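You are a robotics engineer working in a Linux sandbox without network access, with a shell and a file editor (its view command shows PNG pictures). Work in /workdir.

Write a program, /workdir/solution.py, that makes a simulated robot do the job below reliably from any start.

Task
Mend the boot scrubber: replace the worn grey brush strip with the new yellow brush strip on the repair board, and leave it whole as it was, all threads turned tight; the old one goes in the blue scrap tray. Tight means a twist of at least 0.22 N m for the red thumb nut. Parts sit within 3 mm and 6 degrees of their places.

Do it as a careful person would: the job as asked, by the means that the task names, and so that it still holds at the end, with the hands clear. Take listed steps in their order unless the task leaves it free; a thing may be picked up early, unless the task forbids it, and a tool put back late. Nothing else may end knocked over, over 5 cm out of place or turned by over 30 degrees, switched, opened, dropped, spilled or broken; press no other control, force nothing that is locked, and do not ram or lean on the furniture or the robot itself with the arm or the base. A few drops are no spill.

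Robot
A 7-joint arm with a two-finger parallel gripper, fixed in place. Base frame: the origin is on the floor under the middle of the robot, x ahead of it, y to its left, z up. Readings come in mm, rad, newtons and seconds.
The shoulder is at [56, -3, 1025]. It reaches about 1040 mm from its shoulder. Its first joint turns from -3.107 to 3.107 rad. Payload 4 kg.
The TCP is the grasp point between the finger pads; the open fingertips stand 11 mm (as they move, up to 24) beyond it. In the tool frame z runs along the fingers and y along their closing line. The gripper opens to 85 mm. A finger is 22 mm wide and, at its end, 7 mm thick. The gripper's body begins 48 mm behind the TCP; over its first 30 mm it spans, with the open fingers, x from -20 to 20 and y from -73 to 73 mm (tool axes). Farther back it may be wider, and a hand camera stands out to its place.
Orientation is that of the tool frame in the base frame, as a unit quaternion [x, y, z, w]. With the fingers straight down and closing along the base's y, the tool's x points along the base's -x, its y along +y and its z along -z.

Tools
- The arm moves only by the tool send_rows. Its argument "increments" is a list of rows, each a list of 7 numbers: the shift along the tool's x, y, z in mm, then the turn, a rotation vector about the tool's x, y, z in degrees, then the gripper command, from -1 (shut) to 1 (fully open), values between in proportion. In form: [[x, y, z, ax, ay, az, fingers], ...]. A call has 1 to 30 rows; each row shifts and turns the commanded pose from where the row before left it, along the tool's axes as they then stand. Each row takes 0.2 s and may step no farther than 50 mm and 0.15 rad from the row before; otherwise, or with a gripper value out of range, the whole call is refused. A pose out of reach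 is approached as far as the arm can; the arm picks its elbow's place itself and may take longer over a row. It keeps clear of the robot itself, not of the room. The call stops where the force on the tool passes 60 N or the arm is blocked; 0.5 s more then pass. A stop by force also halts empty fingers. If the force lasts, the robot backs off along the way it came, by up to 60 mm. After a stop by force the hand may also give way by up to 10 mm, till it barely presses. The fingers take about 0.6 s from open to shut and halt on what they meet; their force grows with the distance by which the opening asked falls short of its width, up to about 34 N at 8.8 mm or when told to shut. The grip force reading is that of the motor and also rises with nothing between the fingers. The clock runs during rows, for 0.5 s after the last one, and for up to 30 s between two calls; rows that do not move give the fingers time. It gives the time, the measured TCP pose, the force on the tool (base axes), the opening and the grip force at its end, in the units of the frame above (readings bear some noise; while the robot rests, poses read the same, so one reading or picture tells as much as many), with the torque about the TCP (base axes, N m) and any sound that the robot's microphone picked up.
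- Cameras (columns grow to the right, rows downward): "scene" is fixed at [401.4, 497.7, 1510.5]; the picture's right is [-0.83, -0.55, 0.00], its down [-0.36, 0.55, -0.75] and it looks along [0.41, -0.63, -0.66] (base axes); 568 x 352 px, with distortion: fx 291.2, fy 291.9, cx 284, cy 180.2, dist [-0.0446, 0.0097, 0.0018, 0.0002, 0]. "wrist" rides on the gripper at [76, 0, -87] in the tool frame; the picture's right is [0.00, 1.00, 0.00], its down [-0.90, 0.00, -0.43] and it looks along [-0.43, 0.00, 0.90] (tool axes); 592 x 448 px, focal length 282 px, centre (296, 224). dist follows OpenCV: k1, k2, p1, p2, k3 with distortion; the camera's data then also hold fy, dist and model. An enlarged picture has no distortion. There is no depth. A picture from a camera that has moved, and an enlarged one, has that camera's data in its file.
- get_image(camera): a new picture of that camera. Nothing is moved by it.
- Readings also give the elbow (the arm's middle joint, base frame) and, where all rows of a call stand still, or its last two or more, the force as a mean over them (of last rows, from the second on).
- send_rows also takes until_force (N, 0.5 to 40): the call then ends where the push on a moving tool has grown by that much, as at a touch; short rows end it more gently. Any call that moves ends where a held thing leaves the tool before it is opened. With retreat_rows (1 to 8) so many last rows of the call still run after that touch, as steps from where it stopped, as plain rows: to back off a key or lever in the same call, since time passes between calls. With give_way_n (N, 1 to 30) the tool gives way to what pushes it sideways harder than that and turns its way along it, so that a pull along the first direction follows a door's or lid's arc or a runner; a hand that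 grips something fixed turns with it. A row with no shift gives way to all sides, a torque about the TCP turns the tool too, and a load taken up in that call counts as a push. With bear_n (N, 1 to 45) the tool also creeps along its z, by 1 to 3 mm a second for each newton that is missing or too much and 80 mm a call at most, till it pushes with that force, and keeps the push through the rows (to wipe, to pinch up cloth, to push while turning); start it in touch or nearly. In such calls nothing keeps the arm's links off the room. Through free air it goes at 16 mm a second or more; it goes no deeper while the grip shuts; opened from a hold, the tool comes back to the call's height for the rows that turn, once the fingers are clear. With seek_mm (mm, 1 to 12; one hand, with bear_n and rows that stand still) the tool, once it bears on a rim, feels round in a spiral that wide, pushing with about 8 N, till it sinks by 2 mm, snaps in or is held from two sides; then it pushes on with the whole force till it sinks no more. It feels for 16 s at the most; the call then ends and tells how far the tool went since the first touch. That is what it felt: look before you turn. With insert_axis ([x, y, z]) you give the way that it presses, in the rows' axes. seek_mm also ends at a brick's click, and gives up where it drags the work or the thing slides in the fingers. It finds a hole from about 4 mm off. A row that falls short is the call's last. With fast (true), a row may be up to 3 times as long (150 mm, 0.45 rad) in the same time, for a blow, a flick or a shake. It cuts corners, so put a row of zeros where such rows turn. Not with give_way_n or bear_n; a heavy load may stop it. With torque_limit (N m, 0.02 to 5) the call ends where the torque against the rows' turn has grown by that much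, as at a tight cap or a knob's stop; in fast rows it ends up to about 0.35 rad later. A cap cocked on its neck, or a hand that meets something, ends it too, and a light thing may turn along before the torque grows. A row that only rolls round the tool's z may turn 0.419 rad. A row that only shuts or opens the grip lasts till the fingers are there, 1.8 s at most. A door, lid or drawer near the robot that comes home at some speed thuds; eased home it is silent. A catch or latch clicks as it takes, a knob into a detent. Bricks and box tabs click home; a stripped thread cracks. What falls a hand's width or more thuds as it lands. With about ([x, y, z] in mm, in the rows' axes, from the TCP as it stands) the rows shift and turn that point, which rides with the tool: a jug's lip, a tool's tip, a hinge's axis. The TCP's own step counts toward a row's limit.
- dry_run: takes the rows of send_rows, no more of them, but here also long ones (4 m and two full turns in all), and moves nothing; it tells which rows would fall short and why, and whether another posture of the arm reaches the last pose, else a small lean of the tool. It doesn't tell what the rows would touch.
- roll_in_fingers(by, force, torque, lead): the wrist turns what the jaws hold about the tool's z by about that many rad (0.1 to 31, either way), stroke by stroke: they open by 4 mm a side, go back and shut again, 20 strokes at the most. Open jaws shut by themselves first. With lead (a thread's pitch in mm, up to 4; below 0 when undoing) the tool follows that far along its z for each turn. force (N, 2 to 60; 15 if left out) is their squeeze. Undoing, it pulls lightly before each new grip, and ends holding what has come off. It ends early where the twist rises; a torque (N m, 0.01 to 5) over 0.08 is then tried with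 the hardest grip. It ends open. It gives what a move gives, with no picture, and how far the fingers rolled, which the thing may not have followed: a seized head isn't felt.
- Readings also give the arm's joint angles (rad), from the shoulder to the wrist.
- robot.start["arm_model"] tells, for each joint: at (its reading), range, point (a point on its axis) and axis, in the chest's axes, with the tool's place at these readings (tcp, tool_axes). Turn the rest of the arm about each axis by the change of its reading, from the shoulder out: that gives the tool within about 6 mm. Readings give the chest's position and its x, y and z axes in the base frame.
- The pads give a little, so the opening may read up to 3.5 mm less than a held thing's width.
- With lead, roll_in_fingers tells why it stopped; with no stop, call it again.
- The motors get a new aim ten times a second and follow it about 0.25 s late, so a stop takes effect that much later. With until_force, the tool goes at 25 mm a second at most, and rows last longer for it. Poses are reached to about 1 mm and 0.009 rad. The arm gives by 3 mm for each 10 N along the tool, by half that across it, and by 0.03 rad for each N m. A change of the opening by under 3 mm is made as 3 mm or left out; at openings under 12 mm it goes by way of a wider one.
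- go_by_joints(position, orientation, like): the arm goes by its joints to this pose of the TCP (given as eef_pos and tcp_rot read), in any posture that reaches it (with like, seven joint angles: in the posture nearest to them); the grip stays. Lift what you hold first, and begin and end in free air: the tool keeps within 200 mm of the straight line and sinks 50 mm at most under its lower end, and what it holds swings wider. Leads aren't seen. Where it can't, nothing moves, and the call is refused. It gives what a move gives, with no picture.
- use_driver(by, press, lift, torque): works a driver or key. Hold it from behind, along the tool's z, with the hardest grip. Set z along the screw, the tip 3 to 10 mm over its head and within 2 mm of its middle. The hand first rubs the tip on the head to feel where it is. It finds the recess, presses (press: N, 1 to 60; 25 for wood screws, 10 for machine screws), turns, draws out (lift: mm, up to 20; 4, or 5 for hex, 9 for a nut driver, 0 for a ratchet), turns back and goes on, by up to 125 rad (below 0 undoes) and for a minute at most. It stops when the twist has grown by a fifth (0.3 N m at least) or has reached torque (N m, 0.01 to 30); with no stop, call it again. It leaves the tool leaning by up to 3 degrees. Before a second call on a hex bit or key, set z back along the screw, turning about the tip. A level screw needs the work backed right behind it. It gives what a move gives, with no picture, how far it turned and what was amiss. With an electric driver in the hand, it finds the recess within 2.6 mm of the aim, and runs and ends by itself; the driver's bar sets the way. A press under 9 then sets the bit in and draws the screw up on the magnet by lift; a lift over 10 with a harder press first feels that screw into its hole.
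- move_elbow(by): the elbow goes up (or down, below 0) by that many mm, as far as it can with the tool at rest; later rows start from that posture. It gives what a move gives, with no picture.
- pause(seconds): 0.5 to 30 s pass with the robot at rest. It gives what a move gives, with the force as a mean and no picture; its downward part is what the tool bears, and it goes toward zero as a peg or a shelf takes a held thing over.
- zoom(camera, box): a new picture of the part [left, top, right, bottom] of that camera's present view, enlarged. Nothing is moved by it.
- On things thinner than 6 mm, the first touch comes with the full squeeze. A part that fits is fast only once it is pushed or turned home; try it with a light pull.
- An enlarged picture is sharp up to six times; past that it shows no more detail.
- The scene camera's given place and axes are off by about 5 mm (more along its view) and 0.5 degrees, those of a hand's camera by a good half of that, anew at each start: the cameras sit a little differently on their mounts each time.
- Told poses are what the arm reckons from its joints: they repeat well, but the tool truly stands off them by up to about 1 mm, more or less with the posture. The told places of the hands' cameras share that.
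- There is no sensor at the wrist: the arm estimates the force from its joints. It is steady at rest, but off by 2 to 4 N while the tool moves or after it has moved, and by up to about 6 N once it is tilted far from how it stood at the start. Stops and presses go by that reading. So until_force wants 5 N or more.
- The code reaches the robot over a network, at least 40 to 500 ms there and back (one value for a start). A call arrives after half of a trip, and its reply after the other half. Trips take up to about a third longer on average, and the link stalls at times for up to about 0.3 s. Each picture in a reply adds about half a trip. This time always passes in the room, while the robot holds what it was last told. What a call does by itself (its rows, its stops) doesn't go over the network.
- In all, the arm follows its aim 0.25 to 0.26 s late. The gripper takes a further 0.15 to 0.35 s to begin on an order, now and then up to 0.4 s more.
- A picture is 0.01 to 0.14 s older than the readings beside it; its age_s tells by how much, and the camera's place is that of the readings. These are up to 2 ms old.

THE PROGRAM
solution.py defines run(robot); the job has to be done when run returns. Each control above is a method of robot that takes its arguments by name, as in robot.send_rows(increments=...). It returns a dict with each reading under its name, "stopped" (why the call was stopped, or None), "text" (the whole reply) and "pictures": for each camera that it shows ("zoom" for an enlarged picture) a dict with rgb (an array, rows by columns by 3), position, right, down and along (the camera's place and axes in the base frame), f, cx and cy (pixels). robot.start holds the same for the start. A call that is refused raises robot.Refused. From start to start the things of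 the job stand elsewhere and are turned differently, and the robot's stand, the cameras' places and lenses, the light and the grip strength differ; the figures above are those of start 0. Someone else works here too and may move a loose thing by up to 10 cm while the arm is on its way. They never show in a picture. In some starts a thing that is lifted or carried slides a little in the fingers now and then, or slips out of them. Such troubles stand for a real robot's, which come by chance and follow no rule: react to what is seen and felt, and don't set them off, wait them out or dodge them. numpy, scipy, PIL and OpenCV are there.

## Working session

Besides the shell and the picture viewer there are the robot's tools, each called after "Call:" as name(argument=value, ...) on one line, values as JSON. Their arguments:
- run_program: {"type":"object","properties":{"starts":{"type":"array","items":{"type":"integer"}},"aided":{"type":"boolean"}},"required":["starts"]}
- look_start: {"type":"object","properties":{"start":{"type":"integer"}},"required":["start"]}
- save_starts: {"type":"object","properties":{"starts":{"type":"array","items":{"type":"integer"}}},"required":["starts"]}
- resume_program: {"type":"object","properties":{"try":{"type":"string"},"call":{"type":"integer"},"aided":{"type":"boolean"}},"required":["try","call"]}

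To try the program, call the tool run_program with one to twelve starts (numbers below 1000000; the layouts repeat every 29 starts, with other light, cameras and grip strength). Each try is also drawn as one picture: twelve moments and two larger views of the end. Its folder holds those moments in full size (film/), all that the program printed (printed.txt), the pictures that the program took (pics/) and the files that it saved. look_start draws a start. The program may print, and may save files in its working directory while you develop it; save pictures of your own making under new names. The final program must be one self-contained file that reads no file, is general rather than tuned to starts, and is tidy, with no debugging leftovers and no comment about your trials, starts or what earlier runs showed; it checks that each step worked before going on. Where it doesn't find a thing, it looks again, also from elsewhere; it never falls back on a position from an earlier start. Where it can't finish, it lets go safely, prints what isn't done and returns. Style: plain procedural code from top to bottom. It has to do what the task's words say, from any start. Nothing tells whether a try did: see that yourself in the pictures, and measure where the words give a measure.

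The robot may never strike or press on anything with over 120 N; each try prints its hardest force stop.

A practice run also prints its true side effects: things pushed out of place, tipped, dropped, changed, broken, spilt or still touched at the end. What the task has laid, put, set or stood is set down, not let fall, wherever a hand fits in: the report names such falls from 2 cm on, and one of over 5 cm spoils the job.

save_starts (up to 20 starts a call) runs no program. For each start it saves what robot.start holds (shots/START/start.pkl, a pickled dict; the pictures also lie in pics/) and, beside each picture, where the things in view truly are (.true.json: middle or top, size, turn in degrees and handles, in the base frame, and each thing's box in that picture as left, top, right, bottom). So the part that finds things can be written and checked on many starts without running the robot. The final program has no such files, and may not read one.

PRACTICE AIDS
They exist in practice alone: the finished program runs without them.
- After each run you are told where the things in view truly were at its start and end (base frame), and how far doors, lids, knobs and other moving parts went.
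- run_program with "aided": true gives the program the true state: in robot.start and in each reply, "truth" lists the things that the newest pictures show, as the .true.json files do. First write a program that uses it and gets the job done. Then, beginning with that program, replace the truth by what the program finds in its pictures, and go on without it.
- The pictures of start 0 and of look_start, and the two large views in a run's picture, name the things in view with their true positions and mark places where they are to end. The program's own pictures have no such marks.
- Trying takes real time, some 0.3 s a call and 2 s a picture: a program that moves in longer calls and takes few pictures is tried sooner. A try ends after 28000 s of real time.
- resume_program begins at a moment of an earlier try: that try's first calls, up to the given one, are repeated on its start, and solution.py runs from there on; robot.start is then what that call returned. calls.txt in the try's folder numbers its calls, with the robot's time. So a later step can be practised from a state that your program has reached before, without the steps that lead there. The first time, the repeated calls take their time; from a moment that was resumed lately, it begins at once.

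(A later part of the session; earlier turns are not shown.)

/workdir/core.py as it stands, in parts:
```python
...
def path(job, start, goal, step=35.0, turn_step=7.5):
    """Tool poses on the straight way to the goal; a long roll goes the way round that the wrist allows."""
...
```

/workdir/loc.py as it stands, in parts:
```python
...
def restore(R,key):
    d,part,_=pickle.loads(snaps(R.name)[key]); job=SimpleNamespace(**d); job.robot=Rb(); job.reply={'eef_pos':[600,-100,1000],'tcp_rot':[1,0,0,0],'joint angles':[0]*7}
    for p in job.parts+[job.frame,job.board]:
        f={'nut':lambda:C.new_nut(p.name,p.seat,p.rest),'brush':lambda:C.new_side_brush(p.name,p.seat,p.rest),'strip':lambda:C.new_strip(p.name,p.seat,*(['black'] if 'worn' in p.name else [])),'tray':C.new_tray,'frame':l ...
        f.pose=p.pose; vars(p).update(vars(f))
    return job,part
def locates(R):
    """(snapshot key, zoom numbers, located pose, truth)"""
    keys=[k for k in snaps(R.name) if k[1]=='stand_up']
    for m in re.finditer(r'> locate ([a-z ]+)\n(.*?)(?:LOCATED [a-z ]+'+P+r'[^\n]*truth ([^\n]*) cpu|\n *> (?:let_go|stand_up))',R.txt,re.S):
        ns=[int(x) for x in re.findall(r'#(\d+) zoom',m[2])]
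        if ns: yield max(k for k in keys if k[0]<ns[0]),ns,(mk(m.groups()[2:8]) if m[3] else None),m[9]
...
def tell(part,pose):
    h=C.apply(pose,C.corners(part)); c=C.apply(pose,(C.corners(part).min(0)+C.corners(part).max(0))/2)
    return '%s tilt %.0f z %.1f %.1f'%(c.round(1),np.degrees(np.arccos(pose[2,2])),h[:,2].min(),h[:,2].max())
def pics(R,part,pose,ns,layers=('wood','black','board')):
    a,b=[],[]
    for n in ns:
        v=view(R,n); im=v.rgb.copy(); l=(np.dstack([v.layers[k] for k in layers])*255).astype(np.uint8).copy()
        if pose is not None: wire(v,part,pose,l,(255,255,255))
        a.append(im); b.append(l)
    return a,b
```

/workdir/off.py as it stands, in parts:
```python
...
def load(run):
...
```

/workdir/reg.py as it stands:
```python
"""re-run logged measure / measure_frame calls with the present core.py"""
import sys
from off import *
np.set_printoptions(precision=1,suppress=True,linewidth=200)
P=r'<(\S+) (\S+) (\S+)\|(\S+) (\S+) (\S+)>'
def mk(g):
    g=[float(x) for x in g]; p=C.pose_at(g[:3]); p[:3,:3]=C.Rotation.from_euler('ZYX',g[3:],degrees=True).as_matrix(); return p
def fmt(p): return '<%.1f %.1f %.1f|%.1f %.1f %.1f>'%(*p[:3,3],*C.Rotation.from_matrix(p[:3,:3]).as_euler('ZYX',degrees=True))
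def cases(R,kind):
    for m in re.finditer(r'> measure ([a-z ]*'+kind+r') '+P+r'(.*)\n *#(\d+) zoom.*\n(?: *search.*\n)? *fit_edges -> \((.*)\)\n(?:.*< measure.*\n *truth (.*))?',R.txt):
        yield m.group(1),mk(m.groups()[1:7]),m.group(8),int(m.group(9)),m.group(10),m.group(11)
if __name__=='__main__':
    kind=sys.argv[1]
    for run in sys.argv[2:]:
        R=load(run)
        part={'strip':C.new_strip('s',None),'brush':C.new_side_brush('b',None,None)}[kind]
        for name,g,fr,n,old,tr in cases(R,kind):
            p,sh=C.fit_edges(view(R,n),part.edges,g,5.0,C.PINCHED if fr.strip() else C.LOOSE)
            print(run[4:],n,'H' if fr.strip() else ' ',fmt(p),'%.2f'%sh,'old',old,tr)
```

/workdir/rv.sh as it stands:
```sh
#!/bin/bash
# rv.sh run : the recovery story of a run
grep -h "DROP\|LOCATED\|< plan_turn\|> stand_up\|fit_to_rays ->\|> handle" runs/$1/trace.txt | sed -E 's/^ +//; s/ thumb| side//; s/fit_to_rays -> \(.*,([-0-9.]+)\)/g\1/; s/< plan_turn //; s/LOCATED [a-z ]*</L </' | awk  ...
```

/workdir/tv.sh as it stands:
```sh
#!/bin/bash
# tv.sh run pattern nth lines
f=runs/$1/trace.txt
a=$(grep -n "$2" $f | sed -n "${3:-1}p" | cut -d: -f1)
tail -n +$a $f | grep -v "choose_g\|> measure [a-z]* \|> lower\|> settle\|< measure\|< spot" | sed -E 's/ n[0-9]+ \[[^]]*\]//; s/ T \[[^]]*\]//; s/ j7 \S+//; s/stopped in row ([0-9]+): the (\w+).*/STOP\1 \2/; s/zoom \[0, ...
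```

```bash
cd /workdir && ./tv.sh 036_start129 "> turn_over" 2 16 | cut -c1-200; echo; ./rv.sh 036_start124 38 22 | cut -c1-200
```

```text
 > turn_over right side brush way w30 tool <631.4 -278.1 821.7|-33.2 -9.3 -52.2> lean 53 -> <661.9 -364.6 831.1|0.0 0.0 0.0> lean 15 cost -5.8
 #328 t595 <599.7 -80.0 1099.7|0.0 -19.8 -0.1> F [-0.2, 1.3, 1.2] o 41.6 g 0.1
 #329 t598 <652.9 -234.6 916.6|-33.4 -9.5 -51.8> F [2.8, 0.3, 1.6] o 41.6 g 0.1
 #330 t600 <653.3 -234.9 883.5|-33.0 -9.6 -51.6> F [1.7, -1.0, 3.9] o 41.6 g 0.1 STOP9 force
 #331 t602 <653.4 -234.9 883.8|-32.8 -9.5 -51.8> F [1.8, -1.0, 3.6] o 41.6 g 0.1 STOP3 force < lower 25.86
 #332 t603 <651.9 -237.9 885.8|-33.5 -9.2 -52.2> F [-1.0, -2.2, 6.9] o 49.2 g 0.2
 #333 t605 <666.7 -206.3 908.0|-33.5 -9.1 -52.5> F [3.0, -1.0, 2.5] o 49.6 g 0.0
 > stand_up right side brush
 > locate right side brush
 #334 t606 <667.3 -206.3 916.8|-33.5 -9.1 -52.5> F [3.6, -0.7, 2.7] o 49.6 g 0.0
 #335 t609 <576.7 -283.9 1004.1|0.2 -20.0 -0.0> F [1.3, 0.7, 1.4] o 49.6 g 0.1
 #336 zoom [17, 0, 576, 423]
 #337 t612 <576.8 -112.9 1004.1|0.1 -19.9 -0.0> F [-0.4, -0.3, 0.7] o 49.6 g 0.1
 #338 zoom [32, 0, 592, 424]
 #339 t615 <468.6 -283.2 1003.8|0.1 -45.0 -0.1> F [0.8, 1.0, 1.9] o 49.6 g 0.1


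way w36 tool <465.2 -35.4 801.8|90.3 -0.0 -10.0> lean 10 -> <465.1 -36.1 779.5|90.1 0.0 180.0> lean 0 cost -8.5
g0.93 g0.93
L <478.3 -34.6 780.4|-86.2 -0.0 -170.5> c [478.5 -34.6 779.4] tilt 171 z 758.5 801.2 | truth [476.0, -33.0, 777.0] 179 [759.0, 796.0] cpu 10
way w36 tool <474.8 -34.8 801.7|-86.2 -0.0 9.5> lean 9 -> <465.1 -36.1 779.5|90.1 0.0 180.0> lean 0 cost -8.5 g0.94 g0.94
L <467.3 -39.3 780.5|90.1 0.0 169.6> c [467.5 -39.3 779.6] tilt 170 z 758.5 801.5 | truth [465.0, -38.0, 777.0] 179 [759.0, 796.0] cpu 11
way w36 tool <463.5 -39.3 801.8|90.1 0.0 -10.4> lean 10 -> <465.1 -36.1 779.5|90.1 0.0 180.0> lean 0 cost -8.5 g0.93 g0.93
L <466.0 -35.6 780.7|90.2 0.1 169.5> c [466.2 -35.6 779.7] tilt 169 z 758.5 801.8 | truth [464.0, -35.0, 777.0] 179 [759.0, 796.0] cpu 10
way w36 tool <462.1 -35.5 801.9|90.2 0.1 -10.5> lean 11 -> <465.1 -36.1 779.5|90.1 0.0 180.0> lean 0 cost -8.5 g0.93 g0.94
L <465.5 -36.7 780.6|89.8 0.1 170.0> c [465.7 -36.7 779.6] tilt 170 z 758.5 801.6 | truth [464.0, -36.0, 777.0] 179 [759.0, 796.0] cpu 11
way w36 tool <461.8 -36.6 801.9|89.8 0.1 -10.0> lean 10 -> <465.1 -36.1 779.5|90.1 0.0 180.0> lean 0 cost -8.5 g0.93 g0.94
L <466.3 -36.5 780.5|90.1 0.0 170.3> c [466.5 -36.5 779.5] tilt 170 z 758.5 801.3 | truth [465.0, -36.0, 777.0] 179 [759.0, 796.0] cpu 11
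way w36 tool <462.7 -36.4 801.8|90.1 0.0 -9.7> lean 10 -> <465.1 -36.1 779.5|90.1 0.0 180.0> lean 0 cost -8.5 g0.93 g0.94
L <465.2 -35.8 780.5|90.2 0.1 170.7> c [465.3 -35.8 779.5] tilt 171 z 758.5 801.5 | truth [464.0, -35.0, 777.0] 179 [759.0, 796.0] cpu 11
way w36 tool <461.7 -35.7 801.9|90.2 0.1 -9.3> lean 9 -> <465.1 -36.1 779.5|90.1 0.0 180.0> lean 0 cost -8.5
g0.92 g0.95
L <465.4 -36.6 780.3|90.2 -0.0 171.0> c [465.6 -36.6 779.3] tilt 171 z 758.5 800.9 | truth [464.0, -36.0, 777.0] 179 [759.0, 796.0] cpu 11
way w36 tool <462.0 -36.6 801.7|90.2 -0.0 -9.0> lean 9 -> <465.1 -36.1 779.5|90.1 0.0 180.0> lean 0 cost -8.5 g0.92 g0.95
L <466.4 -36.1 780.4|90.2 -0.0 170.7> c [466.5 -36.1 779.4] tilt 171 z 758.5 801.1 | truth [465.0, -35.0, 777.0] 179 [759.0, 796.0] cpu 11
way w36 tool <462.8 -36.1 801.7|90.2 -0.0 -9.3> lean 9 -> <465.1 -36.1 779.5|90.1 0.0 180.0> lean 0 cost -8.5 g0.92 g0.95
L <465.8 -36.4 780.5|89.9 -0.1 170.7> c [466.  -36.4 779.5] tilt 171 z 758.5 801.3 | truth [464.0, -36.0, 777.0] 179 [759.0, 796.0] cpu 11
way w36 tool <462.3 -36.5 801.8|89.9 -0.1 -9.3> lean 9 -> <465.1 -36.1 779.5|90.1 0.0 180.0> lean 0 cost -8.5 g0.93 g0.94
L <466.0 -36.0 780.5|90.2 -0.1 170.3> c [466.2 -36.  779.5] tilt 170 z 758.5 801.4 | truth [464.0, -35.0, 777.0] 179 [759.0, 796.0] cpu 11
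```

```bash
cd /workdir && grep -h "short" runs/036_*/trace.txt runs/03[0-3]_*/trace.txt | sed -E 's/^ *#[0-9]+ //; s/[0-9.]+/N/g' | cut -c1-150 | sort | uniq -c | sort -rn | head; grep -h "short" runs/036_start128/trace.txt | head -3; python3 - <<'E'
import pickle,glob
d=pickle.load(open(sorted(glob.glob('/workdir/shots/*/start.pkl'))[0],'rb'))
print(d['arm_model'])
E
cat loc.py tmp/rl.py
```

```text
   1038 would fall short: row N, N, N (row N: joint N at its end (N is at the shoulder); short by N mm and N rad; no clear posture reaches the last pos
    382 would fall short: row N, N, N, N (row N: joint N at its end (N is at the shoulder); short by N mm and N rad; no clear posture reaches the last 
    103 would fall short: row N, N, N, N, N (row N: joint N at its end (N is at the shoulder); short by N mm and N rad; no clear posture reaches the las
     78 would fall short: row N, N (row N: joint N at its end (N is at the shoulder); short by N mm and N rad; another posture of the arm reaches the l
     29 would fall short: row N (row N: joint N at its end (N is at the shoulder); short by N mm and N rad; another posture of the arm reaches the last 
     27 would fall short: row N, N (row N: joint N at its end (N is at the shoulder); short by N mm and N rad; no clear posture reaches the last pose f
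     26 would fall short: row N (row N: joint N at its end (N is at the shoulder); short by N mm and N rad; another posture of the arm reaches the last
     25 would fall short: row N, N, N, N, N (row N: joint N at its end (N is at the shoulder); short by N mm and N rad; no clear posture reaches the last
     22 would fall short: row N, N, N (row N: joint N at its end (N is at the shoulder); short by N mm and N rad; no clear posture reaches the last p
     13 would fall short: row N, N, N (row N: joint N at its end (N is at the shoulder); short by N mm and N rad; another posture of the arm reaches th
      #674 would fall short: row 2, 3, 5 (row 2: joint 6 at its end (1 is at the shoulder); short by 76.0 mm and 0.279 rad; no clear posture reaches the last pos
      #675 would fall short: row 4, 5, 6, 8 (row 4: joint 6 at its end (1 is at the shoulder); short by 27.0 mm and 0.401 rad; no clear posture reaches the last 
      #676 would fall short: row 2, 3, 4, 5 (row 2: joint 6 at its end (1 is at the shoulder); short by 78.0 mm and 0.279 rad; no clear posture reaches the last 
{'at': [-0.87371, 0.22916, -1.51756, 1.47864, 0.22899, 1.64794, 2.51589], 'range': [[-3.05433, 3.05433], [-2.19911, 2.19911], [-3.05433, 3.05433], [0.03491, 2.53073], [-3.05433, 3.05433], [-2.04204, 2.04204], [-3.05433, 3.05433]], 'point': [[60.0, 0.0, -128.4], [55.9, -3.5, 0.0], [81.7, -44.2, 204.9], [108.6, -75.9, 411.2], [273.5, 50.5, 428.8], [359.1, 112.4, 437.0], [359.0, 112.7, 269.6]], 'axis': [[0.0, 0.0, 1.0], [0.7668, 0.6419, 0.0], [-0.1459, 0.1742, -0.9738], [-0.5834, 0.7798, 0.2269], [-0.809, -0.5827, -0.0776], [-0.5845, 0.8114, 0.0006], [0.0, -0.0008, 1.0]], 'slides': [False, False, False, False, False, False, False], 'tcp': [359.0, 112.8, 127.5], 'tool_axes': [[-1.0, 0.0014, 0.0], [0.0014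, 1.0, 0.0008], [0.0, 0.0008, -1.0]]}
"""offline replay of locate"""
import sys,re,pickle,time,warnings; warnings.simplefilter('ignore')
from reg import *
from itertools import product
def snaps(run): return pickle.load(open(f'/workdir/runs/{run}/snap.pkl','rb'))
class Rb:
    def dry_run(s,**k): return {'text':'ok'}
def restore(R,key):
    d,part,_=pickle.loads(snaps(R.name)[key]); job=SimpleNamespace(**d); job.robot=Rb(); job.reply={'eef_pos':[600,-100,1000],'tcp_rot':[1,0,0,0],'joint angles':[0]*7}
    for p in job.parts+[job.frame,job.board]:
        f={'nut':lambda:C.new_nut(p.name,p.seat,p.rest),'brush':lambda:C.new_side_brush(p.name,p.seat,p.rest),'strip':lambda:C.new_strip(p.name,p.seat,*(['black'] if 'worn' in p.name else [])),'tray':C.new_tray,'frame':lambda:C.new_frame(p.pose),'board':C.new_board}[p.kind]()
        f.pose=p.pose; vars(p).update(vars(f))
    return job,part
def locates(R):
    """(snapshot key, zoom numbers, located pose, truth)"""
    keys=[k for k in snaps(R.name) if k[1]=='stand_up']
    for m in re.finditer(r'> locate ([a-z ]+)\n(.*?)(?:LOCATED [a-z ]+'+P+r'[^\n]*truth ([^\n]*) cpu|\n *> (?:let_go|stand_up))',R.txt,re.S):
        ns=[int(x) for x in re.findall(r'#(\d+) zoom',m[2])]
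        if ns: yield max(k for k in keys if k[0]<ns[0]),ns,(mk(m.groups()[2:8]) if m[3] else None),m[9]
def wire(v,part,pose,im,col):
    for _,*box in part.boxes:
        if part.kind=='nut':
            for z in box[2]: cv2.polylines(im,[(C.project(v,C.apply(pose,C.circle(box[0][1],24)+z*C.UP))*8).astype(np.int32)],True,col,1,cv2.LINE_AA,3)
            continue
        c=(C.project(v,C.apply(pose,list(product(*box))))*8).astype(int)
        for i,j in product(range(8),range(8)):
            if i<j and bin(i^j).count('1')==1: cv2.line(im,tuple(map(int,c[i])),tuple(map(int,c[j])),col,1,cv2.LINE_AA,3)
def refit(R,job,part,ns,centre,radius,hints=[]):
    it=iter(ns); C.travel=lambda *a:None; C.look=lambda *a:view(R,next(it))
    return C.fit_to_rays(job,part,C.gather_rays(job,part,centre,radius),hints)
def tell(part,pose):
    h=C.apply(pose,C.corners(part)); c=C.apply(pose,(C.corners(part).min(0)+C.corners(part).max(0))/2)
    return '%s tilt %.0f z %.1f %.1f'%(c.round(1),np.degrees(np.arccos(pose[2,2])),h[:,2].min(),h[:,2].max())
def pics(R,part,pose,ns,layers=('wood','black','board')):
    a,b=[],[]
    for n in ns:
        v=view(R,n); im=v.rgb.copy(); l=(np.dstack([v.layers[k] for k in layers])*255).astype(np.uint8).copy()
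        if pose is not None: wire(v,part,pose,l,(255,255,255))
        a.append(im); b.append(l)
    return a,b
import sys; sys.path.insert(0,'/workdir')
from loc import *
for a in sys.argv[1:]:
    run,_,idx=a.partition(':'); R=load(run); L=list(locates(R))
    for i in (map(int,idx.split(',')) if idx else range(len(L))):
        k,ns,pose,tr=L[i]; job,part=restore(R,k); t=time.time()
        c=np.append(part.pose[:2,3],job.board.pose[2,3]+30)
        p,g=refit(R,job,part,ns[:5] if pose is None else ns[-10:-5],c,200); s='1st %s g %.2f'%(tell(part,p),g) if p is not None else 'none'
        if pose is not None: p,g=refit(R,job,part,ns[-5:],C.apply(pose,-part.height/2*C.UP),30+part.length/2,[p] if p is not None else [])
        print(run[4:],i,part.name,s,'2nd',tell(part,p),'g %.2f |'%g,tr,'%.0fs'%(time.time()-t))
```

```bash
cd /workdir && cat > tmp/v1.py <<'E'
import sys; sys.path.insert(0,'/workdir')
from loc import *
rows=[]
for run,i in (('036_start124',16),('036_start126',2),('036_start124',6)):
    R=load(run); L=list(locates(R)); k,ns,pose,tr=L[i]; job,part=restore(R,k); print(part.name,tell(part,pose),tr)
    a,b=pics(R,part,pose,ns[-5:][1:4])
    rows+= [np.hstack([cv2.resize(x,(440,333)) for x in a]),np.hstack([cv2.resize(x,(440,333)) for x in b])]
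cv2.imwrite('tmp/s.png',np.vstack(rows)[...,::-1])
E
python3 tmp/v1.py
```

```text
worn strip [466.2 -35.6 779.7] tilt 169 z 758.5 801.9 [464.0, -35.0, 777.0] 179 [759.0, 796.0]
worn strip [ 577.3 -432.1  781.6] tilt 14 z 758.8 803.1 [578.0, -435.0, 777.0] 0 [759.0, 796.0]
left side brush [ 512.2 -240.8  797.4] tilt 178 z 758.6 836.6 [514.0, -241.0, 795.0] 0 [759.0, 831.0]
```

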